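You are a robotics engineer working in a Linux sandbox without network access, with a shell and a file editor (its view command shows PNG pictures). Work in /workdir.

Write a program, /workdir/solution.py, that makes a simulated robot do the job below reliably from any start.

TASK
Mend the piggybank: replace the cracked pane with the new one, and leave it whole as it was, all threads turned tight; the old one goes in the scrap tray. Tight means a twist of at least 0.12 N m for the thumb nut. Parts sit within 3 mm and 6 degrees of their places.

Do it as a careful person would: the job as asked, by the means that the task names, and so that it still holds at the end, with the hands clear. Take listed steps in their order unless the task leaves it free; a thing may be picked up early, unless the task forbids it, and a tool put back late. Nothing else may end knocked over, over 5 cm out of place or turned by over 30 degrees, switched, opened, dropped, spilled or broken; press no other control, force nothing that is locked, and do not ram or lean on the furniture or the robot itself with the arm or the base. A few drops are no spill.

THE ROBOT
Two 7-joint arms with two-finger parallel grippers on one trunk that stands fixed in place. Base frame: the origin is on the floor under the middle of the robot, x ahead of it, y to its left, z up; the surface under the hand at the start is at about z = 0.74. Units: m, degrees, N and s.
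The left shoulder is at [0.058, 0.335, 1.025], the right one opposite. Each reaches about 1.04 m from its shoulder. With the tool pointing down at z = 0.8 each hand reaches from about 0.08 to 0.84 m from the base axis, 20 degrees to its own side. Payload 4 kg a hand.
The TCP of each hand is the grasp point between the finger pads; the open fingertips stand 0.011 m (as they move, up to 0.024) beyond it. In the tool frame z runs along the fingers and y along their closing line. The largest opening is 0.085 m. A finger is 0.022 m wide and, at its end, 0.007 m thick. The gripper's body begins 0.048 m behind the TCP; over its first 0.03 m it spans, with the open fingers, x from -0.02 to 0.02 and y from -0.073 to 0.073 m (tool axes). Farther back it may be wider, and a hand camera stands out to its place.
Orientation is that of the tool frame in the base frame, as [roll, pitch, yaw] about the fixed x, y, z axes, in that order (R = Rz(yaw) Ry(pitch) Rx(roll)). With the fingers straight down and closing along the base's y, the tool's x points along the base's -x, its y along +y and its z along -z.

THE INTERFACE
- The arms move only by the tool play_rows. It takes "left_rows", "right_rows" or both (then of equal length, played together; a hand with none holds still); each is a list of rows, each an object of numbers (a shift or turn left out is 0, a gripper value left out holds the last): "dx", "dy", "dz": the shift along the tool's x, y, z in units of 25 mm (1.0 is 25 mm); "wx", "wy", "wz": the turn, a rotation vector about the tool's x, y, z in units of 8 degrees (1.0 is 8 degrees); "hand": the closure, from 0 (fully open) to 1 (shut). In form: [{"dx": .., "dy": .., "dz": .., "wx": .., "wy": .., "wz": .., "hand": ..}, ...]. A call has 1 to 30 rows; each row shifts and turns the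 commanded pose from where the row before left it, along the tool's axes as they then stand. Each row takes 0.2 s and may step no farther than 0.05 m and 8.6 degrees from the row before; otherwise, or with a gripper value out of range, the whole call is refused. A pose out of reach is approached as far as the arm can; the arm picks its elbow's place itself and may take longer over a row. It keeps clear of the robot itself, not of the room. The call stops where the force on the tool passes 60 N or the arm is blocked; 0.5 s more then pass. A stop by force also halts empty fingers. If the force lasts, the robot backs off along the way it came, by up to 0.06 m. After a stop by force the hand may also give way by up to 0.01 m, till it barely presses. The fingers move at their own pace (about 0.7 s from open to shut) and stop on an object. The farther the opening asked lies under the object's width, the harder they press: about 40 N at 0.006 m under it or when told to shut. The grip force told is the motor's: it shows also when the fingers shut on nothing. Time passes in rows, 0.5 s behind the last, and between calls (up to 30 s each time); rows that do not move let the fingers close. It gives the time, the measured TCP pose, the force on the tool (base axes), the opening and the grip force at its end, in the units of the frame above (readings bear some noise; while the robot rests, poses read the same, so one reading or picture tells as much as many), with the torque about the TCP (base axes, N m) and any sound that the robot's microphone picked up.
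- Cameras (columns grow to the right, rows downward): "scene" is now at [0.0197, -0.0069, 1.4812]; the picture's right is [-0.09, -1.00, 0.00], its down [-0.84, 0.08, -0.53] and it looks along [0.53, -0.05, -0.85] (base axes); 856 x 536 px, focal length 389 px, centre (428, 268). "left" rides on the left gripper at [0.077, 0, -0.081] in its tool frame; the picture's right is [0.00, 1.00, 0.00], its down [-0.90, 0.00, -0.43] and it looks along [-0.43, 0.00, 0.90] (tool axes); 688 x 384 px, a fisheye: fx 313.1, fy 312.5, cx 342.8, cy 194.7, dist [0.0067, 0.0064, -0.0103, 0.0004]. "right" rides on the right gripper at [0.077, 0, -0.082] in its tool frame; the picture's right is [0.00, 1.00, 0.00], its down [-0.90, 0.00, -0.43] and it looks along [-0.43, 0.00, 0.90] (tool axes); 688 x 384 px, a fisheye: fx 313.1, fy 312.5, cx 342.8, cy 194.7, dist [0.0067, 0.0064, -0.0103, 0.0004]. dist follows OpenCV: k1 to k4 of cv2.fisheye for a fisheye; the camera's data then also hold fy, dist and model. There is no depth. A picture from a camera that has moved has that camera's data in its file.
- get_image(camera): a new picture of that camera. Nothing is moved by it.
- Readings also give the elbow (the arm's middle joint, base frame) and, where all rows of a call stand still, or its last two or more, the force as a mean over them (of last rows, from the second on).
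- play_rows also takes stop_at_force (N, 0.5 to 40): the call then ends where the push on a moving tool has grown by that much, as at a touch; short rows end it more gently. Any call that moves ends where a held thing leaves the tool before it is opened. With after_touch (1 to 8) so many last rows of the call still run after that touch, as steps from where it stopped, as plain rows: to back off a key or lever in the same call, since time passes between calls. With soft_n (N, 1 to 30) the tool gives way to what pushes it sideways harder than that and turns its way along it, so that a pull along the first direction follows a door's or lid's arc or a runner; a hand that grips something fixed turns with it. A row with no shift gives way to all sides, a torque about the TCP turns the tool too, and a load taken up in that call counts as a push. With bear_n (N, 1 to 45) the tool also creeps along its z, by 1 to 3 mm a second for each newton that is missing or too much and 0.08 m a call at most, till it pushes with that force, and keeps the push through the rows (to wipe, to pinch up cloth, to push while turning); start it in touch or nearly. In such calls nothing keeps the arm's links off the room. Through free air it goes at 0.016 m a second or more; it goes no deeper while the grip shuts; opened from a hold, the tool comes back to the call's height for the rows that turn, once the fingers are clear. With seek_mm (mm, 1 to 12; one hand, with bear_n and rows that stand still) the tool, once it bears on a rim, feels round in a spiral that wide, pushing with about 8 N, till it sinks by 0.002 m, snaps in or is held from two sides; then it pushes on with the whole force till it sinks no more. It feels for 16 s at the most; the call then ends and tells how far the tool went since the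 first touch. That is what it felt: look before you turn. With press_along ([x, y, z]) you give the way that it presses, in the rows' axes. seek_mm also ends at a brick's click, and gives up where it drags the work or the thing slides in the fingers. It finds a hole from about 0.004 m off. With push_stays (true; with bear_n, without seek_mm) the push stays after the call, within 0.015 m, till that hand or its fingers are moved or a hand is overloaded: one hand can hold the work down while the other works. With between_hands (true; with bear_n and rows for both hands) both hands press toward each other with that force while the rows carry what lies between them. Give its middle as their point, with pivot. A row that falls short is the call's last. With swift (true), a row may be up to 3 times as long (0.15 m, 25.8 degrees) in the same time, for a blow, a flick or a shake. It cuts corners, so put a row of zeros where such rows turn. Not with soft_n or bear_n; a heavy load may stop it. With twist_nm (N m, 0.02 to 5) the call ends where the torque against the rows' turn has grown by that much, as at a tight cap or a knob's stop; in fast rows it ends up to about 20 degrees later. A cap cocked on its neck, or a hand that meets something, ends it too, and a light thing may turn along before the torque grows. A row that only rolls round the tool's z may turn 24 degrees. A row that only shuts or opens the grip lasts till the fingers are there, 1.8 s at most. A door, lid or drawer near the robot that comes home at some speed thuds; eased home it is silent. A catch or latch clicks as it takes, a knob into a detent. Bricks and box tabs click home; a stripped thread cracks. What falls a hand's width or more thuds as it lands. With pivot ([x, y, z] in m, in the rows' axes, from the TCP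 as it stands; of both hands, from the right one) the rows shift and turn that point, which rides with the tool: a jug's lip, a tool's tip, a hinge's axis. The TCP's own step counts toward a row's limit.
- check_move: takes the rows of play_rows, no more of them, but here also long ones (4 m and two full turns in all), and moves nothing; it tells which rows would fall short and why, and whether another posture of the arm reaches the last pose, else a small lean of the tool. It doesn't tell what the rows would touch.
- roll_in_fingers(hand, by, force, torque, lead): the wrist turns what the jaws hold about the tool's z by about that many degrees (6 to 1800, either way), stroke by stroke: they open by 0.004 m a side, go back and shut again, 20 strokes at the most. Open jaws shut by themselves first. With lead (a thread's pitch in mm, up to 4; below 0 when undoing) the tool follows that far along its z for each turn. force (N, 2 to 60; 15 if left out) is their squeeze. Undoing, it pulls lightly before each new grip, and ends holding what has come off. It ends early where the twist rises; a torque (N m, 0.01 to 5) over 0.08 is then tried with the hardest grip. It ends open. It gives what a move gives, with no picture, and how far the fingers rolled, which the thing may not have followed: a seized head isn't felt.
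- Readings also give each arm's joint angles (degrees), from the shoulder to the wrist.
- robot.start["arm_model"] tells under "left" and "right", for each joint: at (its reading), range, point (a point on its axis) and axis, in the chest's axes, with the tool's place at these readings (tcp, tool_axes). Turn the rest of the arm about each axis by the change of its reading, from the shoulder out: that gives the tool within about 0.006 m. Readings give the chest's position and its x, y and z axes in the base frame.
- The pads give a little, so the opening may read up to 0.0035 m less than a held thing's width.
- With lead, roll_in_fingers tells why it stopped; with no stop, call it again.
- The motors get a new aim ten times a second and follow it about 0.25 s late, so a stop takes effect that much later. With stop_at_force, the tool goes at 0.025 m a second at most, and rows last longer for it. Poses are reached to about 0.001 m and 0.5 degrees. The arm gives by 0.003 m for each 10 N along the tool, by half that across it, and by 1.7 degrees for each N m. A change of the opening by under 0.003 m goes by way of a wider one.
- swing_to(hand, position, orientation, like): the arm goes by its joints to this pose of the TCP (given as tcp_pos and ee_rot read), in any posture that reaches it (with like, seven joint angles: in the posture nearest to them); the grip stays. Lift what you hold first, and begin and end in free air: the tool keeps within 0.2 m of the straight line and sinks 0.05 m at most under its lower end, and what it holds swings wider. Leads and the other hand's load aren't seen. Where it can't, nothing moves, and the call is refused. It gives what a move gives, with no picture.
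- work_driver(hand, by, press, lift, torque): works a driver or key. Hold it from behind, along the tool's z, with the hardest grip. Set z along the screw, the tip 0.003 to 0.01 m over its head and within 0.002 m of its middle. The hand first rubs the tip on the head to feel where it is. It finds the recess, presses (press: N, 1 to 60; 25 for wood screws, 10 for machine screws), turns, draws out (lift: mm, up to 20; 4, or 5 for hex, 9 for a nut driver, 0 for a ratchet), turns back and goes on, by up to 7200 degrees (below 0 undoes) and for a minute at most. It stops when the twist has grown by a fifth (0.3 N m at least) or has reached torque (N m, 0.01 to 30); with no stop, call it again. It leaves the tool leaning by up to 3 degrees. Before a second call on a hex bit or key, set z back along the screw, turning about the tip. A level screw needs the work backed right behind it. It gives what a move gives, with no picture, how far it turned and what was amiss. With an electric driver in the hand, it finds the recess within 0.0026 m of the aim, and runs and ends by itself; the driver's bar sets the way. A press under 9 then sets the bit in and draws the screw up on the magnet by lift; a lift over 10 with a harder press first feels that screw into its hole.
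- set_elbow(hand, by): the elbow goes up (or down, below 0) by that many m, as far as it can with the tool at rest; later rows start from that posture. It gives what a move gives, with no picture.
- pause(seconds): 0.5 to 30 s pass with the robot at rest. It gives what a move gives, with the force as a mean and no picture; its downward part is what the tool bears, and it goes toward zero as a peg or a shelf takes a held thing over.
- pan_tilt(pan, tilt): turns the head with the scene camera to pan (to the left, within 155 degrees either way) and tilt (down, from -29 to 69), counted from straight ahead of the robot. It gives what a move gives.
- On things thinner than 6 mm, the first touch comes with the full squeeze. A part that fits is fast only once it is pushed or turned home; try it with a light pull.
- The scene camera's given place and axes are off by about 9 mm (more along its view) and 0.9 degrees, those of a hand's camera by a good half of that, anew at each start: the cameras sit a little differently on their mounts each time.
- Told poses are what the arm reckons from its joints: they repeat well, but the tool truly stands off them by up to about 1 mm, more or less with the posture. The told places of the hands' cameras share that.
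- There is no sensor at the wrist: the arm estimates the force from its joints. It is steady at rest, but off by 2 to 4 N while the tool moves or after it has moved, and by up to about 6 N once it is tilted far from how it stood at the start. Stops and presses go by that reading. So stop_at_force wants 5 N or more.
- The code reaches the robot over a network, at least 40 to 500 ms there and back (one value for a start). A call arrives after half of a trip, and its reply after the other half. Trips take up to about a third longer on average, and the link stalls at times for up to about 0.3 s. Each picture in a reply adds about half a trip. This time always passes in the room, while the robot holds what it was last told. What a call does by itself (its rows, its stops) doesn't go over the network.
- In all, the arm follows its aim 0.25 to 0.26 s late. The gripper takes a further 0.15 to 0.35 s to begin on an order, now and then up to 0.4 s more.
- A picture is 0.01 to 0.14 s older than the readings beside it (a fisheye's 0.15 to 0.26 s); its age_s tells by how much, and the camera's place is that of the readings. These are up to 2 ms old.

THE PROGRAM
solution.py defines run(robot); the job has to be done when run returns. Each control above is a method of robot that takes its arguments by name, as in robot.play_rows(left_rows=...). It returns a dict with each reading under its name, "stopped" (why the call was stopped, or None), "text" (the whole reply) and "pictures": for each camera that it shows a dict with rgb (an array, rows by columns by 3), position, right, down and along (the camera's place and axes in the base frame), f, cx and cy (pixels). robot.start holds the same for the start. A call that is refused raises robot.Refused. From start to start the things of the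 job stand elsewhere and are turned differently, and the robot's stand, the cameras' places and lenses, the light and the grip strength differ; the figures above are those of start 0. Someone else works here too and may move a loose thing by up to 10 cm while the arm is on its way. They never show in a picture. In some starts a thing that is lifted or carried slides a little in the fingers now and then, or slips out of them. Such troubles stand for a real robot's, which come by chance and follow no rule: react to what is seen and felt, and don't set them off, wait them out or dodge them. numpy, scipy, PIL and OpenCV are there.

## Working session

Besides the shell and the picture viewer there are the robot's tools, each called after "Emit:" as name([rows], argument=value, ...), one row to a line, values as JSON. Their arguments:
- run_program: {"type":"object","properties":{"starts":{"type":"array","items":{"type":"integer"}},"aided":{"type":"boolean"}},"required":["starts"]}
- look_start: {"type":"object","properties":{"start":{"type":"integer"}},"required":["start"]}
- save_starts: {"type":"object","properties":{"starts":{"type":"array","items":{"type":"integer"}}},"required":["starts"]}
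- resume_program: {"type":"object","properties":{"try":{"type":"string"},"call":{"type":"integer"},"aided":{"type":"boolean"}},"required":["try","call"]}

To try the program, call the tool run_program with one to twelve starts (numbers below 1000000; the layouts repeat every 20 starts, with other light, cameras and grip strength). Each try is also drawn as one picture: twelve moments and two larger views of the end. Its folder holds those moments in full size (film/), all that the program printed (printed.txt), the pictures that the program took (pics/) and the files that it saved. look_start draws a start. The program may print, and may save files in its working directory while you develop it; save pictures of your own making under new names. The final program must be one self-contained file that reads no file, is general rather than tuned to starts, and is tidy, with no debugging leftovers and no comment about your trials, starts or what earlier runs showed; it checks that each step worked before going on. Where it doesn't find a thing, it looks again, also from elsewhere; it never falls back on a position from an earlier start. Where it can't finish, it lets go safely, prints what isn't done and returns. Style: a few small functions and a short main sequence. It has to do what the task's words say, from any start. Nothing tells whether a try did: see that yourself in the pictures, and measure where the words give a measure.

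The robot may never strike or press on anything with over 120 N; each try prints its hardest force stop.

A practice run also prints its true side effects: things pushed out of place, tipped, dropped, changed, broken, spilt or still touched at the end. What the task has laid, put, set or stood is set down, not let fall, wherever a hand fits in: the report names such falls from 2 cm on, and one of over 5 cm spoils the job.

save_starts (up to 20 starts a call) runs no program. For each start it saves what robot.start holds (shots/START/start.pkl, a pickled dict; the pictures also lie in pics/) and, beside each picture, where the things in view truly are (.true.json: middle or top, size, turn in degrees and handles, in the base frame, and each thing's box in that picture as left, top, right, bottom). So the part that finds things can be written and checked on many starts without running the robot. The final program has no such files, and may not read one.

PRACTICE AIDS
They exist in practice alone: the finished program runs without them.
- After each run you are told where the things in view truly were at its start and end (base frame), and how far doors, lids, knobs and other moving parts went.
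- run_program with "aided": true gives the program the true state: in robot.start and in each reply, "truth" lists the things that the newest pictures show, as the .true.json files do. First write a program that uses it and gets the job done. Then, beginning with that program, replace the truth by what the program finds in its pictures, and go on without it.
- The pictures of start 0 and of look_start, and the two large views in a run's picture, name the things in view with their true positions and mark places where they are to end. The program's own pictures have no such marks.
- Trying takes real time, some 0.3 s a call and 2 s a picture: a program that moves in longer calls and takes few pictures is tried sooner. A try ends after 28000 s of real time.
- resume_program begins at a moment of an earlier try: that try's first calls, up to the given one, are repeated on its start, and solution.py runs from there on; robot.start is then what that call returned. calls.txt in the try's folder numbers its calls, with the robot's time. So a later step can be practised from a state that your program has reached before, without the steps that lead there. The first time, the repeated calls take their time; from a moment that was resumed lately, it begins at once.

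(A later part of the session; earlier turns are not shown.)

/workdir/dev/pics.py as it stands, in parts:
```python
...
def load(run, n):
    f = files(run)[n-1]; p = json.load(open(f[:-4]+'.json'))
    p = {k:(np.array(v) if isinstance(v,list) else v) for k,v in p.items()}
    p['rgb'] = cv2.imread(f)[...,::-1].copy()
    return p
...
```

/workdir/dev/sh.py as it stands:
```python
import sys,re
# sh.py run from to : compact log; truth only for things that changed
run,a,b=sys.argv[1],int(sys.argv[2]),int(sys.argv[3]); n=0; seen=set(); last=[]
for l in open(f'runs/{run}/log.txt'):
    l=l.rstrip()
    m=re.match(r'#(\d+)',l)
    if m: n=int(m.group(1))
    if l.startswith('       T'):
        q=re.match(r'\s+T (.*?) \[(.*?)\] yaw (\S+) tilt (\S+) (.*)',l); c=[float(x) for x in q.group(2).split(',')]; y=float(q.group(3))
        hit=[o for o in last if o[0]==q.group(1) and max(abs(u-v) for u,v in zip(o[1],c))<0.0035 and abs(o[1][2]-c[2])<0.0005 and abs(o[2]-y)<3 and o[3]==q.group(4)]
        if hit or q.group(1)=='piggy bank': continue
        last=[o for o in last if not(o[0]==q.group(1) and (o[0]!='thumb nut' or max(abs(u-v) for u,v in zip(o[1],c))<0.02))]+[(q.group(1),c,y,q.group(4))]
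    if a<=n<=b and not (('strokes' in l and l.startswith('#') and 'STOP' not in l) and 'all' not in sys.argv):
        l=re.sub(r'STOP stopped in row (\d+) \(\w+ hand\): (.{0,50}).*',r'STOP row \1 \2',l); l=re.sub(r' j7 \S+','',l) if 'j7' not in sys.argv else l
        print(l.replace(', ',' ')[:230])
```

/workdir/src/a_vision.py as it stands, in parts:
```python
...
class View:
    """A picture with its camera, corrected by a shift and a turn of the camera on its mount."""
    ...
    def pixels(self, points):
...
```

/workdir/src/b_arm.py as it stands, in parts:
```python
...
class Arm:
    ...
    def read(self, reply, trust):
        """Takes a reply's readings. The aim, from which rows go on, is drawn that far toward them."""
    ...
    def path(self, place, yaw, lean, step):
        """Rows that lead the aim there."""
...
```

Emit:
run_program(starts=[0,1,4,18], aided=true)

```text
start 0: the program ran to its end; ended at 639 s after 214 calls; force stops 0; side effects: none; picture: runs/010_start0/film.png
truly, at the start (base frame, m): new pane middle [0.576, 0.256, 0.752], turned 116.0 degrees; thumb nut middle [0.588, -0.038, 0.796], turned -90.0 degrees; thumb nut middle [0.588, 0.038, 0.796], turned -90.0 degrees; thumb nut middle [0.512, 0.038, 0.796], turned -90.0 degrees; thumb nut middle [0.512, -0.038, 0.796], turned -90.0 degrees; cracked pane middle [0.55, 0.0, 0.797], turned -90.0 degrees; pig scrap top [0.409, -0.257, 0.744], turned -111.0 degrees; scrap tray middle [0.409, -0.257, 0.754], turned -111.0 degrees; piggy bank middle [0.552, 0.015, 0.773], turned -90.0 degrees
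truly, at the end (base frame, m): new pane middle [0.576, 0.256, 0.752], turned 116.0 degrees; thumb nut middle [0.587, -0.038, 0.796], turned -91.0 degrees; thumb nut middle [0.588, 0.038, 0.796], turned -91.0 degrees; thumb nut middle [0.512, 0.04, 0.796], turned 139.0 degrees; thumb nut middle [0.511, -0.037, 0.796], turned -91.0 degrees; cracked pane middle [0.55, 0.001, 0.797], turned -91.0 degrees; pig scrap top [0.409, -0.257, 0.744], turned -111.0 degrees; scrap tray middle [0.409, -0.257, 0.754], turned -111.0 degrees

start 1: the program ran to its end; ended at 187 s after 63 calls; force stops 0; side effects: none; picture: runs/010_start1/film.png
truly, at the start (base frame, m): new pane middle [0.418, 0.315, 0.752], turned 76.0 degrees; thumb nut middle [0.638, -0.088, 0.796], turned -90.0 degrees; thumb nut middle [0.638, -0.012, 0.796], turned -90.0 degrees; thumb nut middle [0.562, -0.012, 0.796], turned -90.0 degrees; thumb nut middle [0.562, -0.088, 0.796], turned -90.0 degrees; cracked pane middle [0.6, -0.05, 0.797], turned -90.0 degrees; pig scrap top [0.447, -0.286, 0.744], turned -129.0 degrees; scrap tray middle [0.447, -0.286, 0.754], turned -129.0 degrees; piggy bank middle [0.602, -0.035, 0.773], turned -90.0 degrees
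truly, at the end (base frame, m): new pane middle [0.418, 0.315, 0.752], turned 76.0 degrees; thumb nut middle [0.637, -0.087, 0.796], turned -90.0 degrees; thumb nut middle [0.637, -0.011, 0.796], turned -90.0 degrees; thumb nut middle [0.561, -0.011, 0.796], turned -90.0 degrees; thumb nut middle [0.44, -0.045, 0.747], turned -112.0 degrees; cracked pane middle [0.599, -0.049, 0.797], turned -90.0 degrees; pig scrap top [0.447, -0.286, 0.744], turned -129.0 degrees; piggy bank middle [0.601, -0.035, 0.773], turned -90.0 degrees; scrap tray middle [0.447, -0.286, 0.754], turned -129.0 degrees
EXC Failed('what the right hand held has slipped out of it')

start 4: the program ran to its end; ended at 662 s after 215 calls; force stops 0; side effects: none; picture: runs/010_start4/film.png
truly, at the start (base frame, m): new pane middle [0.628, 0.351, 0.752], turned -2.0 degrees; thumb nut middle [0.638, 0.062, 0.796], turned -90.0 degrees; thumb nut middle [0.638, 0.138, 0.796], turned -90.0 degrees; thumb nut middle [0.562, 0.138, 0.796], turned -90.0 degrees; thumb nut middle [0.562, 0.062, 0.796], turned -90.0 degrees; cracked pane middle [0.6, 0.1, 0.797], turned -90.0 degrees; pig scrap top [0.619, -0.166, 0.744], turned -60.0 degrees; piggy bank middle [0.602, 0.115, 0.773], turned -90.0 degrees; scrap tray middle [0.619, -0.166, 0.754], turned -60.0 degrees
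truly, at the end (base frame, m): new pane middle [0.628, 0.351, 0.752], turned -2.0 degrees; thumb nut middle [0.637, 0.062, 0.796], turned -91.0 degrees; thumb nut middle [0.638, 0.139, 0.796], turned -91.0 degrees; thumb nut middle [0.562, 0.14, 0.796], turned -38.0 degrees; thumb nut middle [0.561, 0.064, 0.796], turned -91.0 degrees; cracked pane middle [0.599, 0.101, 0.797], turned -91.0 degrees; pig scrap top [0.619, -0.166, 0.744], turned -60.0 degrees; scrap tray middle [0.619, -0.166, 0.754], turned -60.0 degrees

start 18: the program ran to its end; ended at 650 s after 213 calls; force stops 0; side effects: none; picture: runs/010_start18/film.png
truly, at the start (base frame, m): new pane middle [0.561, 0.219, 0.752], turned -104.0 degrees; thumb nut middle [0.688, -0.088, 0.796], turned -90.0 degrees; thumb nut middle [0.688, -0.012, 0.796], turned -90.0 degrees; thumb nut middle [0.612, -0.012, 0.796], turned -90.0 degrees; thumb nut middle [0.612, -0.088, 0.796], turned -90.0 degrees; cracked pane middle [0.65, -0.05, 0.797], turned -90.0 degrees; pig scrap top [0.549, -0.378, 0.744], turned -115.0 degrees; piggy bank middle [0.652, -0.035, 0.773], turned -90.0 degrees; scrap tray middle [0.549, -0.378, 0.754], turned -115.0 degrees
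truly, at the end (base frame, m): new pane middle [0.561, 0.219, 0.752], turned -104.0 degrees; thumb nut middle [0.687, -0.09, 0.796], turned -91.0 degrees; thumb nut middle [0.688, -0.013, 0.796], turned -91.0 degrees; thumb nut middle [0.612, -0.012, 0.796], turned -91.0 degrees; thumb nut middle [0.611, -0.088, 0.796], turned -56.0 degrees; cracked pane middle [0.65, -0.051, 0.797], turned -91.0 degrees; pig scrap top [0.549, -0.378, 0.744], turned -115.0 degrees; scrap tray middle [0.549, -0.378, 0.754], turned -115.0 degrees
```

```bash
cd /workdir && python3 dev/sh.py 010_start0 44 100 | cut -c1-190; echo ......; python3 dev/sh.py 010_start1 54 70 | cut -c1-190
```

```text
#46 take_off_nut.undo.roll roll_in_fingers {'force': 40 'by': -1800 'lead': -0.8} t=150.0 l [0.5122 0.0369 0.8262] [179.9 0.0 115.2] F [0.4 -0.3 -1.4] Tz -0.01 gap 0.0184 39.4 STOP it has co
       | fingers rolled: -310.0
       | strokes: 2
       | stopped: it has come off its thread and is still held
#47 take_off_nut.bare_place.hover.lift.move   t=151.4 l [0.5113 0.0374 0.8494] [179.9 -0.1 115.1] F [0.5 0.1 -2.3] Tz 0.06 gap 0.0184 39.3
#48 take_off_nut.bare_place.hover.move   t=158.0 l [0.4432 0.0078 0.8496] [179.9 0.0 -106.1] F [0.7 -1.4 -2.1] Tz 0.05 gap 0.0184 39.7
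#49 take_off_nut.bare_place.hover.move   t=160.8 l [0.4211 -0.002 0.8499] [-179.9 0.1 -179.7] F [0.3 -1.1 -1.6] Tz 0.15 gap 0.0184 39.4
#50 take_off_nut.bare_place.look PIC 013 left
       T thumb nut [0.421 -0.001 0.829] yaw 113.0 tilt 0 [0.822 0.837]
    > bare_place left [0.3912 -0.0014] 0.0300 0.8500 => [0.3920 -0.0020]
#51 take_off_nut.stand.lower.hover.move   t=162.1 l [0.3912 -0.0018 0.8497] [-179.9 0.0 179.8] F [0.3 -1.0 -1.8] Tz 0.16 gap 0.0184 39.3
#52 take_off_nut.stand.lower.hover.move   t=163.2 l [0.3919 -0.002 0.8025] [-180.0 -0.1 179.8] F [0.3 -0.3 -1.2] Tz 0.03 gap 0.0184 39.5
#53 take_off_nut.stand.lower.feel  {'stop_at_force': 6} t=167.8 l [0.3915 -0.0023 0.7683] [-180.0 -0.1 179.8] F [0.4 -1.6 0.0] Tz 0.09 gap 0.0184 39.9 STOP row 20 the force on the tool chang
#54 take_off_nut.stand.release   t=169.0 l [0.3915 -0.0023 0.7683] [-180.0 -0.1 179.8] F [0.66 -1.79 -0.29] Tz 0.08 gap 0.0355 0.0
#55 take_off_nut.stand.lift.move   t=170.4 l [0.3925 -0.002 0.8099] [-180.0 -0.1 179.8] F [0.9 -1.3 -2.2] Tz 0.07 gap 0.0355 0.0
#56 take_off_nut.stand.look PIC 014 left
       T thumb nut [0.392 -0.001 0.747] yaw 113.0 tilt 0 [0.74 0.755]
    > find [0.3920 -0.0020 0.7400] NUT 0.0080 => [0.3924 -0.0029 0.7400] score 0.93
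#57 bare_place.hover.lift.move   t=171.9 l [0.3924 -0.002 0.8496] [-180.0 -0.1 179.9] F [0.4 -1.6 -1.2] Tz -0.01 gap 0.0355 0.1
#58 bare_place.hover.move   t=173.3 l [0.3614 -0.001 0.9095] [-180.0 0.0 179.9] F [1.0 -1.0 -1.6] Tz 0.03 gap 0.0355 0.0
#59 bare_place.look PIC 015 left
    > bare_place left [0.3312 -0.0014] 0.0600 0.9100 => [0.3240 -0.0020]
#60 hover.move   t=175.0 l [0.3922 -0.0028 0.8494] [-180.0 -0.1 179.8] F [-0.5 -1.6 -0.7] Tz 0.03 gap 0.0355 0.1
#61 hover.move   t=176.2 l [0.3926 -0.0025 0.8102] [179.9 -0.2 -179.7] F [-0.3 -0.9 -0.2] Tz 0.07 gap 0.0355 0.0
#62 grasp.feel  {'stop_at_force': 6} t=178.6 l [0.3926 -0.0029 0.7682] [-180.0 -0.2 -179.7] F [0.7 -1.6 -1.1] Tz 0.09 gap 0.0355 0.1
#63 grasp   t=180.0 l [0.3926 -0.0029 0.7682] [-180.0 -0.2 -179.7] F [0.84 -1.35 -1.13] Tz 0.12 gap 0.0184 39.9
#64 lower.hover.lift.move   t=181.8 l [0.3927 -0.0026 0.8499] [179.9 -0.1 -179.7] F [0.0 -0.1 -2.1] Tz 0.07 gap 0.0184 39.7
#65 lower.hover.move   t=185.0 l [0.3241 -0.002 0.8496] [-179.9 0.0 -90.1] F [1.1 -0.4 -1.6] Tz 0.05 gap 0.0184 39.3
#66 lower.hover.move   t=186.2 l [0.3241 -0.0014 0.8022] [-179.9 0.0 -90.1] F [0.2 -0.9 -1.2] Tz 0.11 gap 0.0184 40.0
#67 lower.feel  {'stop_at_force': 6} t=191.0 l [0.3244 -0.0018 0.7678] [-179.9 0.0 -90.1] F [1.3 -1.0 -0.5] Tz 0.01 gap 0.0184 40.0 STOP row 21 the force on the tool changed by as much as wa
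#68 release   t=192.2 l [0.3244 -0.0018 0.7678] [-179.9 0.0 -90.1] F [1.35 -1.39 -1.07] Tz 0.02 gap 0.0355 0.0
#69 tip_over.hover.move   t=193.6 l [0.3237 -0.002 0.8505] [-179.8 0.0 -90.1] F [0.0 -2.0 -1.1] Tz -0.12 gap 0.0355 0.0
#70 tip_over.move   t=195.5 l [0.3233 -0.0126 0.8081] [179.8 29.7 -89.8] F [1.6 -0.4 -0.2] Tz 0.13 gap 0.0355 0.0
#71 tip_over.grasp.feel  {'stop_at_force': 6} t=197.9 l [0.3243 -0.0121 0.7669] [179.8 30.3 -89.8] F [0.4 -1.4 -1.3] Tz 0.02 gap 0.0355 0.0
#72 tip_over.grasp   t=199.3 l [0.324 -0.0117 0.768] [179.8 30.3 -89.8] F [-0.01 -1.45 -1.01] Tz -0.03 gap 0.0184 39.8
#73 tip_over.move   t=200.5 l [0.3236 -0.0125 0.7976] [179.9 30.1 -89.8] F [0.4 -1.2 0.0] Tz -0.03 gap 0.0184 40.0
#74 tip_over.move   t=204.0 l [0.3234 0.0158 0.7903] [179.8 -60.1 -89.6] F [-0.9 -1.0 -1.0] Tz 0.19 gap 0.0184 40.3
#75 tip_over.feel  {'stop_at_force': 6} t=208.1 l [0.3236 0.0151 0.7632] [-179.9 -60.4 -89.8] F [-0.4 0.4 -0.1] Tz 0.26 gap 0.0184 39.7 STOP row 17 the force on the tool changed by as much a
#76 tip_over.release   t=209.3 l [0.3235 0.0151 0.7631] [180.0 -60.4 -89.8] F [-0.68 -0.16 -0.76] Tz 0.25 gap 0.0355 0.1
#77 tip_over.move   t=210.5 l [0.3239 0.0155 0.8099] [-179.9 -59.8 -89.9] F [-0.5 -0.9 -2.0] Tz 0.15 gap 0.0355 0.0
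#78 tip_over.move   t=212.8 l [0.3241 -0.0024 0.8502] [-180.0 0.1 -89.8] F [0.9 -0.1 -0.6] Tz 0.02 gap 0.0355 0.0
#79 locate.hover.move   t=216.2 l [0.3084 0.0378 0.8696] [179.6 0.2 -179.9] F [0.7 -1.2 -0.7] Tz 0.03 gap 0.0851 0.1
#80 locate.look PIC 016 left
       T thumb nut [0.326 -0.004 0.749] yaw -179.0 tilt 90 [0.736 0.762]
#81 locate.hover.move   t=217.8 l [0.3093 -0.0424 0.8694] [179.9 -0.1 179.7] F [1.5 -0.6 -1.4] Tz -0.02 gap 0.0851 0.1
#82 locate.look PIC 017 left
    > find_anyhow (View View) [0.3240 -0.0020 0.7400] (NUT part0 part15 part30 part45 part60) 0.0300 ([0.5893 0.0369 0.7890] [0.5131 -0.0396 0.7890] [0.5895 -0.0395 0.7890]) => ([0.3260 -0.0
LOC [ 0.326 -0.005  0.74 ] 90
#83 hover.move   t=220.9 l [0.3258 -0.0049 0.8502] [180.0 -0.1 -179.7] F [0.3 -0.9 -0.8] Tz 0.06 gap 0.036 0.1
#84 hover.move   t=222.1 l [0.3257 -0.0044 0.8095] [179.9 -0.2 179.7] F [2.0 -0.2 -0.2] Tz 0.1 gap 0.0365 0.0
#85 look PIC 018 left
    > find [0.3260 -0.0050 0.7400] NUT 0.0080 => None score 0.51
    > find [0.3260 -0.0050 0.7400] BORE 0.0080 => None score 0.38
#86 tip_over.hover.move   t=225.6 l [0.3259 -0.0047 0.8509] [-179.9 0.0 -90.1] F [0.1 -0.7 -1.1] Tz -0.01 gap 0.0365 0.0
#87 tip_over.move   t=227.4 l [0.3255 -0.0148 0.8076] [-179.9 29.9 -90.2] F [1.0 -0.4 -0.1] Tz 0.01 gap 0.0365 0.1
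#88 tip_over.grasp.feel  {'stop_at_force': 6} t=229.6 l [0.3262 -0.0154 0.7676] [-179.9 29.9 -90.2] F [0.7 -1.5 0.4] Tz 0.04 gap 0.036 0.0
#89 tip_over.grasp   t=231.0 l [0.3262 -0.0154 0.7676] [-179.9 29.9 -90.2] F [0.78 -1.57 0.52] Tz 0.09 gap 0.0184 39.7
#90 tip_over.move   t=232.2 l [0.326 -0.0153 0.7977] [-179.9 29.9 -90.1] F [0.9 -0.6 -0.7] Tz 0.13 gap 0.0184 39.7
#91 tip_over.move   t=235.5 l [0.3265 0.0125 0.7907] [179.6 -60.0 -89.6] F [0.0 -1.3 -1.7] Tz 0.08 gap 0.0184 39.8
#92 tip_over.feel  {'stop_at_force': 6} t=239.5 l [0.3265 0.0124 0.7631] [179.9 -60.2 -89.9] F [-0.1 -1.4 0.1] Tz 0.02 gap 0.0184 39.5 STOP row 17 the force on the tool changed by as much as
#93 tip_over.release   t=240.7 l [0.3265 0.0125 0.763] [179.9 -60.2 -89.9] F [-0.11 -1.27 -0.39] Tz 0.0 gap 0.0355 0.0
#94 tip_over.move   t=241.9 l [0.3255 0.0126 0.8098] [179.9 -59.6 -89.9] F [0.4 0.2 -1.3] Tz 0.03 gap 0.0355 0.0
#95 tip_over.move   t=244.4 l [0.3252 -0.0055 0.8504] [-179.9 0.1 -90.1] F [0.8 -1.1 -0.7] Tz 0.15 gap 0.0355 0.0
#96 locate.hover.move   t=247.6 l [0.3102 0.0354 0.8706] [-180.0 0.0 179.9] F [0.2 -0.5 -0.8] Tz -0.1 gap 0.0851 0.1
#97 locate.look PIC 019 left
       T thumb nut [0.329 0.001 0.747] yaw 158.0 tilt 180 [0.74 0.755]
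#98 locate.hover.move   t=249.2 l [0.3109 -0.0452 0.8696] [179.9 0.0 -180.0] F [1.1 -0.8 -1.5] Tz -0.05 gap 0.0851 0.0
#99 locate.look PIC 020 left
    > find_anyhow (View View) [0.3260 -0.0050 0.7400] (NUT part0 part15 part30 part45 part60) 0.0300 ([0.5893 0.0369 0.7890] [0.5131 -0.0396 0.7890] [0.5895 -0.0395 0.7890]) => ([0.3290 -0.0
LOC [ 0.329 -0.001  0.74 ] None
#100 hover.move   t=251.7 l [0.3291 -0.0008 0.8504] [-180.0 0.0 -180.0] F [0.0 -2.1 -1.0] Tz -0.01 gap 0.0355 0.0
......
#54 take_off_nut.stand.lift.move   t=173.8 r [0.4406 -0.0503 0.8103] [179.9 0.2 -179.8] F [-0.2 0.5 -1.1] Tz -0.07 gap 0.0367 0.2
#55 take_off_nut.stand.look PIC 014 right
       T thumb nut [0.441 -0.05 0.747] yaw -113.0 tilt 0 [0.74 0.755]
    > find [0.4400 -0.0500 0.7400] NUT 0.0080 => [0.4412 -0.0490 0.7400] score 0.93
#56 bare_place.hover.lift.move   t=175.6 r [0.4403 -0.0498 0.8498] [179.9 0.2 -179.8] F [0.8 0.0 -0.6] Tz -0.12 gap 0.0367 0.0
#57 bare_place.hover.move   t=177.1 r [0.4107 -0.0486 0.9104] [-179.9 -0.1 -179.9] F [-0.7 -0.3 -0.9] Tz -0.14 gap 0.0367 0.0
#58 bare_place.look PIC 015 right
    > bare_place right [0.3799 -0.0491] 0.0600 0.9100 => [0.3740 -0.0500]
#59 hover.move   t=179.2 r [0.4411 -0.0485 0.8492] [-179.8 -0.2 -179.9] F [-1.7 -1.0 -0.7] Tz -0.1 gap 0.0367 0.0
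#60 hover.move   t=180.6 r [0.4408 -0.0492 0.8101] [-179.8 -0.2 -179.9] F [0.1 0.5 -1.1] Tz 0.14 gap 0.0367 0.1
#61 grasp.feel  {'stop_at_force': 6} t=183.1 r [0.4405 -0.0489 0.7679] [-179.8 -0.2 -179.9] F [0.5 -0.3 1.2] Tz 0.2 gap 0.0367 0.1
#62 grasp   t=184.5 r [0.4406 -0.049 0.7684] [-179.8 -0.2 -179.9] F [0.69 0.09 0.62] Tz -0.02 gap 0.0185 43.1
#63 lower.hover.lift.move   t=186.7 r [0.4408 -0.0493 0.8509] [180.0 0.0 179.7] F [0.5 0.6 -1.6] Tz -0.02 gap 0.0 34.6 STOP row 6 the held thing left the tool; the commanded pose i
!! FAILED lower.hover.lift.move.read what the right hand held has slipped out of it
Traceback (most recent call last):
  File "solution.py" line 712 in run
    _run(_Robot(robot))
    ~~~~^^^^^^^^^^^^^^^
  File "solution.py" line 593 in run
    arm.lower(at(spot TABLE + NUT_GRIP) 90 * arm.outward)
    ~~~~~~~~~^^^^^^^^^^^^^^^^^^^^^^^^^^^^^^^^^^^^^^^^^^^^^^
  File "solution.py" line 395 in lower
    self.hover(place min(place[2] + 0.035 CARRY) yaw)
    ~~~~~~~~~~^^^^^^^^^^^^^^^^^^^^^^^^^^^^^^^^^^^^^^^^^^
  File "solution.py" line 368 in hover
    self.lift()
    ~~~~~~~~~^^
  File "solution.py" line 363 in lift
    self.move(at(self.aim z) lean=self.lean step=step)
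    ~~~~~~~~~^^^^^^^^^^^^^^^^^^^^^^^^^^^^^^^^^^^^^^^^^^^^
  File "solution.py" line 355 in move
    stopped = self.play(rows trust=0.4)
  File "solution.py" line 344 in play
    self.read(reply 1 if reply['stopped'] else trust * (first + 30 >= len(rows)))
    ~~~~~~~~~^^^^^^^^^^^^^^^^^^^^^^^^^^^^^^^^^^^^^^^^^^^^^^^^^^^^^^^^^^^^^^^^^^^^^
  File "solution.py" line 325 in read
    raise Failed(f'what the {self.side} hand held has slipped out of it')
<run_path>.Failed: what the right hand held has slipped out of it
```

```bash
cd /workdir && for s in 0 4 18; do echo == $s; grep -E "LOC|OFF|GRIP|KEYS|FAILED" runs/010_start$s/log.txt | sort -u -s -k1,6 | cut -c1-160; python3 - <<E
import re
L=open('runs/010_start$s/log.txt').read().split('\n')
i0=[i for i,l in enumerate(L) if 'torque' in l and 'roll_in' in l][0]
k=None
for l in L[i0:]:
    if 'roll_in' in l: print(re.search(r"'torque': [\d.]+",l).group(0), l[l.index(' t='):][:170])
    elif l.startswith('       |'): print(l[:120]) if 'stopped' not in l and 'strokes' not in l else None
    elif 'T thumb nut' in l and 'yaw -91' not in l and 'yaw -90' not in l: print(l)
E
done
```

```text
== 0
GRIP [-0.00037489 -0.00062459  0.02750052] [0.00087929 0.00064711 0.02750049]
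KEYS ['stopped', 'text', 'clock', 'chest position', 'chest axes', 'head pan, tilt', 'fingers rolled', 'strokes', 'truth', 'pictures']
LOC [ 0.326 -0.005  0.74 ] 90
LOC [ 0.329 -0.001  0.74 ] None
LOC [ 0.332 -0.006  0.74 ] 90
LOC [ 0.336 -0.008  0.74 ] None
OFF (-0.002, 0) foot 0.7923
OFF (0, -0.002) foot 0.7955
OFF (0, 0) foot 0.7954
OFF (0, 0.003) foot 0.7959
OFF (0.0012, 0) foot 0.7952
OFF (0.003, 0) foot 0.7957000000000001
'torque': 0.1  t=467.6 l [0.5131, 0.0366, 0.8183] [179.5, -0.3, 144.9] F [0.34, -1.8, -1.06] Tz 0.04 gap 0.0307 0.1 j7 148.3 
       | fingers rolled: 360.0
       T thumb nut [0.513, 0.038, 0.796] yaw -173.0 tilt 0 [0.789, 0.804]
'torque': 0.12  t=486.3 l [0.5124, 0.0374, 0.8186] [179.8, 0.2, -52.3] F [0.21, -0.68, -1.31] Tz 0.08 gap 0.0307 0.0 j7 11.6 STOP the twist at the wrist rose to the torque asked for
       | fingers rolled: 2.0
       T thumb nut [0.513, 0.037, 0.796] yaw 167.0 tilt 0 [0.789, 0.804]
'torque': 0.2  t=500.3 l [0.5117, 0.0375, 0.8188] [-179.9, 0.0, -46.8] F [-0.09, -1.42, -0.95] Tz 0.11 gap 0.0288 0.0 j7 6.7 STOP the twist at the wrist rose to the torque asked for
       | fingers rolled: 2.0
       T thumb nut [0.512, 0.037, 0.796] yaw 156.0 tilt 0 [0.789, 0.804]
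'torque': 0.2  t=514.1 l [0.5116, 0.0382, 0.8194] [-179.7, 0.2, -51.6] F [0.34, -0.93, 0.36] Tz 0.07 gap 0.0296 0.1 j7 10.6 STOP the twist at the wrist rose to the torque asked for
       | fingers rolled: 11.0
       T thumb nut [0.512, 0.038, 0.796] yaw 151.0 tilt 0 [0.789, 0.804]
'torque': 0.3  t=528.1 l [0.5118, 0.0385, 0.8193] [-179.9, 0.0, -58.3] F [0.45, -0.1, -0.28] Tz -0.04 gap 0.0296 0.0 j7 16.2 STOP the twist at the wrist rose to the torque asked for
       | fingers rolled: 21.0
       T thumb nut [0.512, 0.039, 0.796] yaw 145.0 tilt 0 [0.789, 0.804]
'torque': 0.5  t=566.0 l [0.5125, 0.0382, 0.8198] [179.8, 0.2, 146.1] F [0.46, -1.18, -0.37] Tz 0.09 gap 0.0307 0.1 j7 148.4 
       | fingers rolled: 360.0
       T thumb nut [0.512, 0.039, 0.796] yaw 142.0 tilt 0 [0.789, 0.804]
'torque': 0.8  t=596.6 l [0.512, 0.0387, 0.8203] [-180.0, 0.3, 145.0] F [-0.09, -1.97, -0.87] Tz 0.05 gap 0.0307 0.1 j7 149.4 
       | fingers rolled: 360.0
       T thumb nut [0.512, 0.039, 0.796] yaw 140.0 tilt 0 [0.789, 0.804]
'torque': 1.3  t=633.6 l [0.5114, 0.0391, 0.8208] [179.9, 0.1, -165.5] F [-0.13, -1.54, -1.77] Tz -0.17 gap 0.0304 0.1 j7 106.7 STOP it turns too hard, or the strokes slip, at about 0.
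       | fingers rolled: 282.0
       T thumb nut [0.512, 0.04, 0.796] yaw 139.0 tilt 0 [0.789, 0.804]
== 4
GRIP [0.00031483 0.00043167 0.02750206] [-0.00082043 -0.00077462  0.0274987 ]
KEYS ['stopped', 'text', 'clock', 'chest position', 'chest axes', 'head pan, tilt', 'fingers rolled', 'strokes', 'truth', 'pictures']
LOC [0.371 0.096 0.74 ] 90
LOC [0.371 0.1   0.74 ] None
LOC [0.372 0.096 0.74 ] None
LOC [0.372 0.1   0.74 ] 90
OFF (-0.002, 0) foot 0.7965
OFF (0, -0.002) foot 0.7947000000000001
OFF (0, 0) foot 0.7946000000000001
OFF (0, 0.003) foot 0.7966000000000001
OFF (0.0012, 0) foot 0.7977000000000001
OFF (0.003, 0) foot 0.7965
'torque': 0.1  t=497.2 l [0.5612, 0.1401, 0.8177] [-179.8, 0.0, -172.7] F [1.46, -0.56, 0.04] Tz -0.04 gap 0.0308 0.1 j7 119.5 STOP the twist at the wrist rose to the torque asked for
       | fingers rolled: 158.0
       T thumb nut [0.561, 0.14, 0.796] yaw -14.0 tilt 0 [0.789, 0.804]
'torque': 0.12  t=514.5 l [0.5619, 0.1403, 0.8179] [180.0, 0.2, -37.3] F [-0.03, -0.33, 0.32] Tz 0.0 gap 0.0288 0.0 j7 6.3 STOP the twist at the wrist rose to the torque asked for
       | fingers rolled: 2.0
       T thumb nut [0.562, 0.14, 0.796] yaw -15.0 tilt 0 [0.789, 0.804]
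'torque': 0.2  t=528.3 l [0.5619, 0.14, 0.8181] [-179.9, 0.2, -41.0] F [0.17, 0.07, 0.42] Tz 0.02 gap 0.0288 0.1 j7 9.3 STOP the twist at the wrist rose to the torque asked for
       | fingers rolled: 2.0
       T thumb nut [0.562, 0.14, 0.796] yaw -19.0 tilt 0 [0.789, 0.804]
'torque': 0.2  t=542.0 l [0.5617, 0.1402, 0.8181] [179.9, -0.1, -46.2] F [1.12, -0.28, 0.05] Tz -0.09 gap 0.0288 0.1 j7 13.9 STOP the twist at the wrist rose to the torque asked for
       | fingers rolled: 2.0
       T thumb nut [0.562, 0.139, 0.796] yaw -24.0 tilt 0 [0.789, 0.804]
'torque': 0.3  t=556.7 l [0.5611, 0.1405, 0.818] [179.9, 0.0, -53.4] F [-0.56, 0.08, -0.07] Tz -0.15 gap 0.0296 0.1 j7 20.0 STOP the twist at the wrist rose to the torque asked for
       | fingers rolled: 11.0
       T thumb nut [0.561, 0.14, 0.796] yaw -31.0 tilt 0 [0.789, 0.804]
'torque': 0.5  t=599.1 l [0.5615, 0.1409, 0.8188] [-179.9, 0.0, -59.4] F [0.74, 0.12, -0.16] Tz -0.14 gap 0.0308 0.0 j7 26.8 STOP the twist at the wrist rose to the torque asked for
       | fingers rolled: 266.0
       T thumb nut [0.562, 0.14, 0.796] yaw -34.0 tilt 0 [0.789, 0.804]
'torque': 0.8  t=626.2 l [0.5621, 0.1404, 0.8192] [-179.9, 0.1, 144.9] F [0.99, 0.31, -0.44] Tz -0.1 gap 0.0308 0.0 j7 161.2 
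       | fingers rolled: 360.0
       T thumb nut [0.562, 0.14, 0.796] yaw -36.0 tilt 0 [0.789, 0.804]
'torque': 1.3  t=655.9 l [0.5614, 0.1404, 0.8197] [179.8, 0.5, 145.0] F [0.24, 0.29, -1.48] Tz -0.08 gap 0.0308 0.0 j7 160.6 
       | fingers rolled: 360.0
       T thumb nut [0.562, 0.14, 0.796] yaw -38.0 tilt 0 [0.789, 0.804]
== 18
GRIP [ 5.37350683e-05 -1.03837260e-03  2.75019899e-02] [ 0.00025172 -0.00169031  0.02749475]
KEYS ['stopped', 'text', 'clock', 'chest position', 'chest axes', 'head pan, tilt', 'fingers rolled', 'strokes', 'truth', 'pictures']
LOC [ 0.421 -0.049  0.74 ] 90
LOC [ 0.422 -0.051  0.74 ] None
OFF (-0.002, 0) foot 0.794
OFF (0, -0.002) foot 0.7973
OFF (0, 0) foot 0.7959
OFF (0, 0.003) foot 0.7975
OFF (0.0012, 0) foot 0.7973
OFF (0.003, 0) foot 0.7973
'torque': 0.1  t=486.3 r [0.6107, -0.0897, 0.8188] [179.9, 0.1, -5.3] F [1.86, 1.36, -0.34] Tz 0.07 gap 0.0307 0.0 j7 -29.1 
       | fingers rolled: 360.0
       T thumb nut [0.611, -0.089, 0.796] yaw -8.0 tilt 0 [0.789, 0.804]
'torque': 0.12  t=505.3 r [0.6115, -0.0895, 0.8188] [-179.9, 0.0, 159.6] F [1.16, 1.62, -0.2] Tz 0.0 gap 0.0305 0.1 j7 114.6 STOP the twist at the wrist rose to the torque asked for
       | fingers rolled: 12.0
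       T thumb nut [0.611, -0.089, 0.796] yaw -32.0 tilt 0 [0.789, 0.804]
'torque': 0.2  t=520.0 r [0.6107, -0.0886, 0.8186] [179.9, -0.1, 165.4] F [1.18, -0.01, 0.55] Tz 0.15 gap 0.0288 0.0 j7 119.8 STOP the twist at the wrist rose to the torque asked for
       | fingers rolled: 2.0
       T thumb nut [0.611, -0.089, 0.796] yaw -37.0 tilt 0 [0.789, 0.804]
'torque': 0.2  t=534.0 r [0.6115, -0.0893, 0.8192] [179.9, 0.1, 161.4] F [2.73, 0.33, 1.12] Tz 0.0 gap 0.0295 0.1 j7 116.4 STOP the twist at the wrist rose to the torque asked for
       | fingers rolled: 2.0
       T thumb nut [0.611, -0.089, 0.796] yaw -41.0 tilt 0 [0.789, 0.804]
'torque': 0.3  t=548.2 r [0.6115, -0.0892, 0.8187] [179.8, 0.1, 154.5] F [2.35, -0.11, 1.84] Tz 0.02 gap 0.0295 0.0 j7 110.5 STOP the twist at the wrist rose to the torque asked for
       | fingers rolled: 12.0
       T thumb nut [0.612, -0.089, 0.796] yaw -47.0 tilt 0 [0.789, 0.804]
'torque': 0.5  t=569.5 r [0.6107, -0.0888, 0.8177] [-179.7, -0.1, 100.2] F [2.02, 1.46, 0.79] Tz -0.04 gap 0.03 0.1 j7 63.4 STOP the twist at the wrist rose to the torque asked for
       | fingers rolled: 134.0
       T thumb nut [0.611, -0.088, 0.796] yaw -52.0 tilt 0 [0.789, 0.804]
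'torque': 0.8  t=601.7 r [0.6106, -0.0889, 0.8166] [180.0, 0.5, -4.4] F [0.53, -1.61, 0.12] Tz 0.04 gap 0.0307 0.1 j7 -26.3 
       | fingers rolled: 360.0
       T thumb nut [0.611, -0.088, 0.796] yaw -54.0 tilt 0 [0.789, 0.804]
'torque': 1.3  t=640.2 r [0.6102, -0.0885, 0.8159] [179.9, -0.2, -14.0] F [2.35, -0.01, 0.59] Tz -0.07 gap 0.0295 0.2 j7 -34.7 
       | fingers rolled: 360.0
       T thumb nut [0.611, -0.088, 0.796] yaw -56.0 tilt 0 [0.789, 0.804]
```

```bash
cd /workdir && for s in 0 4 18; do echo == $s; python3 - <<E
import re
L=open('runs/010_start$s/log.txt').read().split('\n')
i0=[i for i,l in enumerate(L) if 'held_nut' in l][0]-12
i1=[i for i,l in enumerate(L) if 'strokes' in l and i>i0][0]
for l in L[i0:i1]:
    if l.startswith('       T'):
        if 'thumb nut' in l and 'yaw -91' not in l and 'yaw -90' not in l: print(l[:90])
    elif 'lift' in l and 'hover' not in l or 'PIC' in l and 'look' in l and 0: continue
    else: print(re.sub(r' Tz.*','',l).replace(', ',' ').replace("{'stop_at_force': 6}",'')[:140])
E
done | head -150
```

```text
== 0
#142 grasp.feel   t=327.2 l [0.3359 -0.0083 0.7664] [-179.9 -0.1 179.9] F [1.0 -0.7 -1.3]
#143 grasp   t=328.4 l [0.336 -0.0082 0.7665] [-179.9 -0.1 179.9] F [1.02 -0.53 -1.2]
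#144 look PIC 029 left
       T thumb nut [0.59, -0.039, 0.796] yaw -89.0 tilt 0 [0.789, 0.804]
       T thumb nut [0.589, 0.038, 0.796] yaw -89.0 tilt 0 [0.789, 0.804]
       T thumb nut [0.335, -0.007, 0.748] yaw -158.0 tilt 0 [0.74, 0.755]
       T thumb nut [0.513, -0.04, 0.796] yaw -89.0 tilt 0 [0.789, 0.804]
    > find [0.3360 -0.0082 0.7390] NUT 0.0060 => [0.3363 -0.0089 0.7390] score 0.88
    > held_nut left => [-0.0004 -0.0006 0.0275]
#145 hover.lift.move   t=330.3 l [0.336 -0.0086 0.8505] [-179.9 -0.1 -180.0] F [1.1 -0.9 -2.5]
#146 hover.move   t=335.7 l [0.5128 0.0369 0.8507] [-179.9 -0.1 -15.0] F [1.2 -1.6 -1.2]
#147 look PIC 030 left
       T thumb nut [0.59, -0.039, 0.796] yaw -89.0 tilt 0 [0.789, 0.804]
       T thumb nut [0.589, 0.038, 0.796] yaw -89.0 tilt 0 [0.789, 0.804]
       T thumb nut [0.514, 0.037, 0.832] yaw 7.0 tilt 0 [0.824, 0.839]
       T thumb nut [0.513, -0.04, 0.796] yaw -89.0 tilt 0 [0.789, 0.804]
    > find [0.5128 0.0369 0.8232] NUT 0.0060 => [0.5135 0.0361 0.8232] score 0.83
    > held_nut left => [0.0009 0.0006 0.0275]
GRIP [-0.00037489 -0.00062459  0.02750052] [0.00087929 0.00064711 0.02750049]
    > find [0.5129 0.0367 0.7850] STUD 0.0080 => [0.5132 0.0353 0.7850] score 0.64
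#148 move   t=337.3 l [0.5159 0.035 0.8278] [-179.9 0.0 -15.1] F [0.8 -1.9 -1.3]
#149 look PIC 031 left
       T thumb nut [0.59, -0.039, 0.796] yaw -89.0 tilt 0 [0.789, 0.804]
       T thumb nut [0.589, 0.038, 0.796] yaw -89.0 tilt 0 [0.789, 0.804]
       T thumb nut [0.517, 0.035, 0.809] yaw 7.0 tilt 0 [0.802, 0.817]
       T thumb nut [0.513, -0.04, 0.796] yaw -89.0 tilt 0 [0.789, 0.804]
#150 feel   t=339.2 l [0.5161 0.0354 0.8232] [-179.9 0.0 -14.6] F [0.4 -1.3 -0.8]
OFF (0.003 0) foot 0.7957000000000001
#151 look PIC 032 left
       T thumb nut [0.59, -0.039, 0.796] yaw -89.0 tilt 0 [0.789, 0.804]
       T thumb nut [0.589, 0.038, 0.796] yaw -89.0 tilt 0 [0.789, 0.804]
       T thumb nut [0.517, 0.036, 0.804] yaw 8.0 tilt 0 [0.797, 0.812]
       T thumb nut [0.513, -0.04, 0.796] yaw -89.0 tilt 0 [0.789, 0.804]
    > find [0.5132 0.0353 0.7938] NUT 0.0060 => [0.5155 0.0351 0.7938] score 0.82
#153 move   t=341.4 l [0.5133 0.0373 0.8291] [-180.0 -0.1 -14.6] F [-0.1 -1.0 -2.2]
#154 look PIC 033 left
       T thumb nut [0.59, -0.039, 0.796] yaw -89.0 tilt 0 [0.789, 0.804]
       T thumb nut [0.589, 0.038, 0.796] yaw -89.0 tilt 0 [0.789, 0.804]
       T thumb nut [0.515, 0.037, 0.81] yaw 8.0 tilt 0 [0.803, 0.818]
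       T thumb nut [0.513, -0.04, 0.796] yaw -89.0 tilt 0 [0.789, 0.804]
#155 feel   t=343.4 l [0.5139 0.037 0.8234] [-179.9 0.0 -14.6] F [-0.7 -0.4 -0.3]
OFF (0 0.003) foot 0.7959
#156 look PIC 034 left
       T thumb nut [0.59, -0.039, 0.796] yaw -89.0 tilt 0 [0.789, 0.804]
       T thumb nut [0.589, 0.038, 0.796] yaw -89.0 tilt 0 [0.789, 0.804]
       T thumb nut [0.515, 0.037, 0.804] yaw 8.0 tilt 0 [0.797, 0.812]
       T thumb nut [0.513, -0.04, 0.796] yaw -89.0 tilt 0 [0.789, 0.804]
    > find [0.5132 0.0353 0.7938] NUT 0.0060 => [0.5134 0.0365 0.7938] score 0.81
#158 move   t=345.6 l [0.5114 0.0348 0.8282] [179.6 -0.2 -14.6] F [0.1 -1.3 -2.0]
#159 look PIC 035 left
       T thumb nut [0.59, -0.039, 0.796] yaw -89.0 tilt 0 [0.789, 0.804]
       T thumb nut [0.589, 0.038, 0.796] yaw -89.0 tilt 0 [0.789, 0.804]
       T thumb nut [0.513, 0.034, 0.809] yaw 8.0 tilt 1 [0.802, 0.817]
       T thumb nut [0.513, -0.04, 0.796] yaw -89.0 tilt 0 [0.789, 0.804]
#160 feel   t=347.9 l [0.5107 0.0355 0.8198] [-179.8 0.0 -14.6] F [0.0 -0.7 -1.0]
OFF (-0.002 0) foot 0.7923
#161 look PIC 036 left
       T thumb nut [0.59, -0.039, 0.796] yaw -89.0 tilt 0 [0.789, 0.804]
       T thumb nut [0.588, 0.037, 0.796] yaw -89.0 tilt 0 [0.789, 0.804]
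       T thumb nut [0.512, 0.036, 0.801] yaw 8.0 tilt 0 [0.794, 0.809]
       T thumb nut [0.513, -0.04, 0.796] yaw -89.0 tilt 0 [0.789, 0.804]
    > find [0.5132 0.0353 0.7938] NUT 0.0060 => [0.5123 0.0347 0.7938] score 0.79
#163 move   t=350.0 l [0.5132 0.0318 0.8281] [179.7 -0.1 -14.7] F [-0.1 -0.4 -1.9]
#164 look PIC 037 left
       T thumb nut [0.514, 0.032, 0.81] yaw 8.0 tilt 2 [0.802, 0.818]
#165 feel   t=352.0 l [0.5134 0.0315 0.823] [179.7 -0.1 -14.7] F [-0.1 -0.6 0.2]
OFF (0 -0.002) foot 0.7955
#166 look PIC 038 left
       T thumb nut [0.514, 0.032, 0.804] yaw 8.0 tilt 2 [0.796, 0.812]
    > find [0.5132 0.0353 0.7938] NUT 0.0060 => [0.5128 0.0312 0.7938] score 0.83
#168 move   t=354.2 l [0.5141 0.0351 0.8283] [-179.8 0.0 -14.7] F [1.1 -1.3 -1.0]
#169 look PIC 039 left
       T thumb nut [0.515, 0.035, 0.81] yaw 8.0 tilt 2 [0.802, 0.818]
#170 feel   t=356.1 l [0.5146 0.0346 0.8227] [-179.8 0.0 -14.6] F [0.0 -0.5 -0.4]
OFF (0.0012 0) foot 0.7952
#171 look PIC 040 left
       T thumb nut [0.516, 0.035, 0.804] yaw 8.0 tilt 2 [0.796, 0.812]
    > find [0.5132 0.0353 0.7938] NUT 0.0060 => [0.5142 0.0344 0.7938] score 0.83
#173 move   t=358.2 l [0.5135 0.0351 0.8286] [179.7 -0.2 -14.6] F [0.1 -1.3 -1.7]
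#174 look PIC 041 left
       T thumb nut [0.514, 0.035, 0.81] yaw 8.0 tilt 2 [0.802, 0.818]
#175 feel   t=360.4 l [0.5135 0.0345 0.8229] [179.7 -0.1 -14.7] F [-1.0 -0.9 -1.4]
OFF (0 0) foot 0.7954
#176 look PIC 042 left
       T thumb nut [0.515, 0.035, 0.804] yaw 8.0 tilt 2 [0.796, 0.812]
    > find [0.5132 0.0353 0.7938] NUT 0.0060 => [0.5130 0.0341 0.7938] score 0.83
== 4
#143 grasp.feel   t=356.2 l [0.372 0.0951 0.7672] [179.9 -0.2 -179.9] F [-0.3 0.0 1.2]
#144 grasp   t=357.7 l [0.372 0.0951 0.7672] [179.9 -0.2 -179.9] F [-0.18 0.0 0.88]
#145 look PIC 029 left
       T thumb nut [0.372, 0.095, 0.748] yaw -158.0 tilt 0 [0.74, 0.755]
    > find [0.3720 0.0951 0.7397] NUT 0.0060 => [0.3716 0.0956 0.7397] score 0.85
    > held_nut left => [0.0003 0.0004 0.0275]
#146 hover.lift.move   t=359.9 l [0.3724 0.096 0.8508] [179.9 -0.2 -179.9] F [0.8 0.4 -1.8]
#147 hover.move   t=365.2 l [0.5614 0.138 0.85] [-179.9 -0.2 -15.3] F [-0.3 0.1 1.2]
#148 look PIC 030 left
       T thumb nut [0.562, 0.138, 0.831] yaw 7.0 tilt 0 [0.823, 0.838]
    > find [0.5614 0.1380 0.8225] NUT 0.0060 => [0.5609 0.1390 0.8225] score 0.78
    > held_nut left => [-0.0008 -0.0008 0.0275]
GRIP [0.00031483 0.00043167 0.02750206] [-0.00082043 -0.00077462  0.0274987 ]
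    > find [0.5613 0.1394 0.7850] STUD 0.0080 => [0.5615 0.1409 0.7850] score 0.80
#149 move   t=367.1 l [0.5644 0.1403 0.8282] [-179.9 -0.2 -15.4] F [1.0 0.9 0.9]
#150 look PIC 031 left
       T thumb nut [0.565, 0.14, 0.809] yaw 7.0 tilt 0 [0.801, 0.816]
#151 feel   t=369.2 l [0.5647 0.1407 0.824] [-179.9 -0.1 -15.4] F [0.5 -0.5 1.8]
OFF (0.003 0) foot 0.7965
#152 look PIC 032 left
       T thumb nut [0.565, 0.14, 0.804] yaw 7.0 tilt 0 [0.797, 0.812]
    > find [0.5615 0.1409 0.7938] NUT 0.0060 => [0.5623 0.1418 0.7938] score 0.73
#154 move   t=371.8 l [0.5603 0.1448 0.8288] [179.5 0.2 -15.3] F [1.1 -0.6 -1.2]
#155 look PIC 033 left
       T thumb nut [0.561, 0.144, 0.809] yaw 7.0 tilt 1 [0.802, 0.817]
#156 feel   t=373.9 l [0.5604 0.1441 0.8241] [-180.0 0.3 -15.4] F [-0.2 0.5 0.8]
OFF (0 0.003) foot 0.7966000000000001
#157 look PIC 034 left
       T thumb nut [0.561, 0.143, 0.805] yaw 7.0 tilt 0 [0.797, 0.812]
    > find [0.5615 0.1409 0.7938] NUT 0.0060 => [0.5575 0.1455 0.7938] score 0.64
#159 move   t=376.5 l [0.5593 0.142 0.829] [-179.9 -0.2 -15.4] F [0.6 0.3 -1.5]
#160 look PIC 035 left
       T thumb nut [0.56, 0.141, 0.809] yaw 7.0 tilt 0 [0.802, 0.817]
#161 feel   t=378.7 l [0.5598 0.142 0.824] [-179.9 -0.2 -15.4] F [-0.5 1.1 0.8]
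OFF (-0.002 0) foot 0.7965
#162 look PIC 036 left
       T thumb nut [0.56, 0.141, 0.805] yaw 7.0 tilt 0 [0.797, 0.812]
    > find [0.5615 0.1409 0.7938] NUT 0.0060 => [0.5571 0.1429 0.7938] score 0.65
#164 move   t=381.2 l [0.5609 0.1395 0.8286] [-179.9 -0.2 -15.4] F [-0.3 1.4 -0.6]
#165 look PIC 037 left
       T thumb nut [0.561, 0.139, 0.808] yaw 7.0 tilt 0 [0.8, 0.815]
#166 feel   t=383.7 l [0.5613 0.1392 0.8222] [179.5 0.2 -15.3] F [0.1 0.0 1.2]
OFF (0 -0.002) foot 0.7947000000000001
#167 look PIC 038 left
       T thumb nut [0.562, 0.139, 0.801] yaw 7.0 tilt 0 [0.794, 0.809]
    > find [0.5615 0.1409 0.7938] NUT 0.0060 => [0.5610 0.1402 0.7938] score 0.77
#169 move   t=386.2 l [0.5621 0.1412 0.8278] [-179.9 -0.2 -15.3] F [0.9 -0.9 -0.5]
#170 look PIC 039 left
       T thumb nut [0.562, 0.141, 0.807] yaw 7.0 tilt 1 [0.799, 0.815]
#171 feel   t=388.2 l [0.562 0.1411 0.8252] [-179.9 -0.2 -15.4] F [0.9 -0.4 1.0]
OFF (0.0012 0) foot 0.7977000000000001
#172 look PIC 040 left
       T thumb nut [0.562, 0.141, 0.804] yaw 7.0 tilt 1 [0.797, 0.812]
    > find [0.5615 0.1409 0.7938] NUT 0.0060 => [0.5596 0.1424 0.7938] score 0.73
#174 move   t=390.8 l [0.5614 0.1413 0.8289] [-180.0 0.3 -15.3] F [0.8 0.0 -1.0]
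#175 look PIC 041 left
       T thumb nut [0.561, 0.141, 0.808] yaw 7.0 tilt 1 [0.8, 0.816]
#176 feel   t=393.1 l [0.5613 0.1404 0.8221] [179.9 0.2 -15.4] F [1.5 -2.7 1.1]
OFF (0 0) foot 0.7946000000000001
#177 look PIC 042 left
       T thumb nut [0.561, 0.14, 0.801] yaw 7.0 tilt 0 [0.794, 0.809]
    > find [0.5615 0.1409 0.7938] NUT 0.0060 => [0.5611 0.1411 0.7938] score 0.77
```

```bash
cd /workdir && grep -E "PIC 0(1[6-9]|2[0-9]) |T thumb nut.*\[0.7[34]" runs/010_start4/log.txt | head -32 | cut -c1-100; python3 - <<'E'
import sys; sys.path.insert(0,'src'); sys.path.insert(0,'dev')
from a_vision import *
import pics as P
ims=[]
for run,ns,p in (('010_start0',(16,17,18,19,20,21),(0.327,-0.002,0.75)),('010_start4',(16,17,18,19,20,21),(0.371,0.098,0.75)),('010_start18',(16,17,18,19,20,21),(0.421,-0.05,0.75))):
  row=[]
  for n in ns:
    pic=P.load('runs/'+run,n); v=View(pic); u,w=v.pixels(np.array(p)); u,w=int(u),int(w)
    im=cv2.copyMakeBorder(pic['rgb'],60,60,60,60,0)[w+20:w+100,u+20:u+100]
    row.append(cv2.resize(im,None,fx=3,fy=3,interpolation=cv2.INTER_CUBIC))
  ims.append(np.hstack(row))
cv2.imwrite('view/m.png',np.vstack(ims)[...,::-1])
E
```

```text
       T thumb nut [0.44, 0.102, 0.747] yaw 112.0 tilt 0 [0.74, 0.755]
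       T thumb nut [0.44, 0.102, 0.747] yaw 112.0 tilt 0 [0.74, 0.755]
#81 locate.look PIC 016 left
       T thumb nut [0.372, 0.099, 0.749] yaw 180.0 tilt 90 [0.736, 0.762]
#83 locate.look PIC 017 left
       T thumb nut [0.372, 0.099, 0.749] yaw 180.0 tilt 90 [0.736, 0.762]
#86 look PIC 018 left
       T thumb nut [0.372, 0.099, 0.749] yaw 180.0 tilt 90 [0.736, 0.762]
#98 locate.look PIC 019 left
       T thumb nut [0.372, 0.099, 0.747] yaw 158.0 tilt 180 [0.74, 0.755]
#100 locate.look PIC 020 left
       T thumb nut [0.372, 0.099, 0.747] yaw 158.0 tilt 180 [0.74, 0.755]
#103 look PIC 021 left
       T thumb nut [0.372, 0.099, 0.747] yaw 158.0 tilt 180 [0.74, 0.755]
#107  PIC 022 scene
       T thumb nut [0.372, 0.099, 0.747] yaw 158.0 tilt 180 [0.74, 0.755]
#119 locate.look PIC 023 left
       T thumb nut [0.371, 0.095, 0.749] yaw 180.0 tilt 90 [0.736, 0.762]
#121 locate.look PIC 024 left
       T thumb nut [0.371, 0.095, 0.749] yaw 180.0 tilt 90 [0.736, 0.762]
#124 look PIC 025 left
       T thumb nut [0.371, 0.095, 0.749] yaw 180.0 tilt 90 [0.736, 0.762]
#136 locate.look PIC 026 left
       T thumb nut [0.372, 0.095, 0.747] yaw -158.0 tilt 0 [0.74, 0.755]
#138 locate.look PIC 027 left
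       T thumb nut [0.372, 0.095, 0.747] yaw -158.0 tilt 0 [0.74, 0.755]
#141 look PIC 028 left
       T thumb nut [0.372, 0.095, 0.747] yaw -158.0 tilt 0 [0.74, 0.755]
#145 look PIC 029 left
       T thumb nut [0.372, 0.095, 0.748] yaw -158.0 tilt 0 [0.74, 0.755]
```

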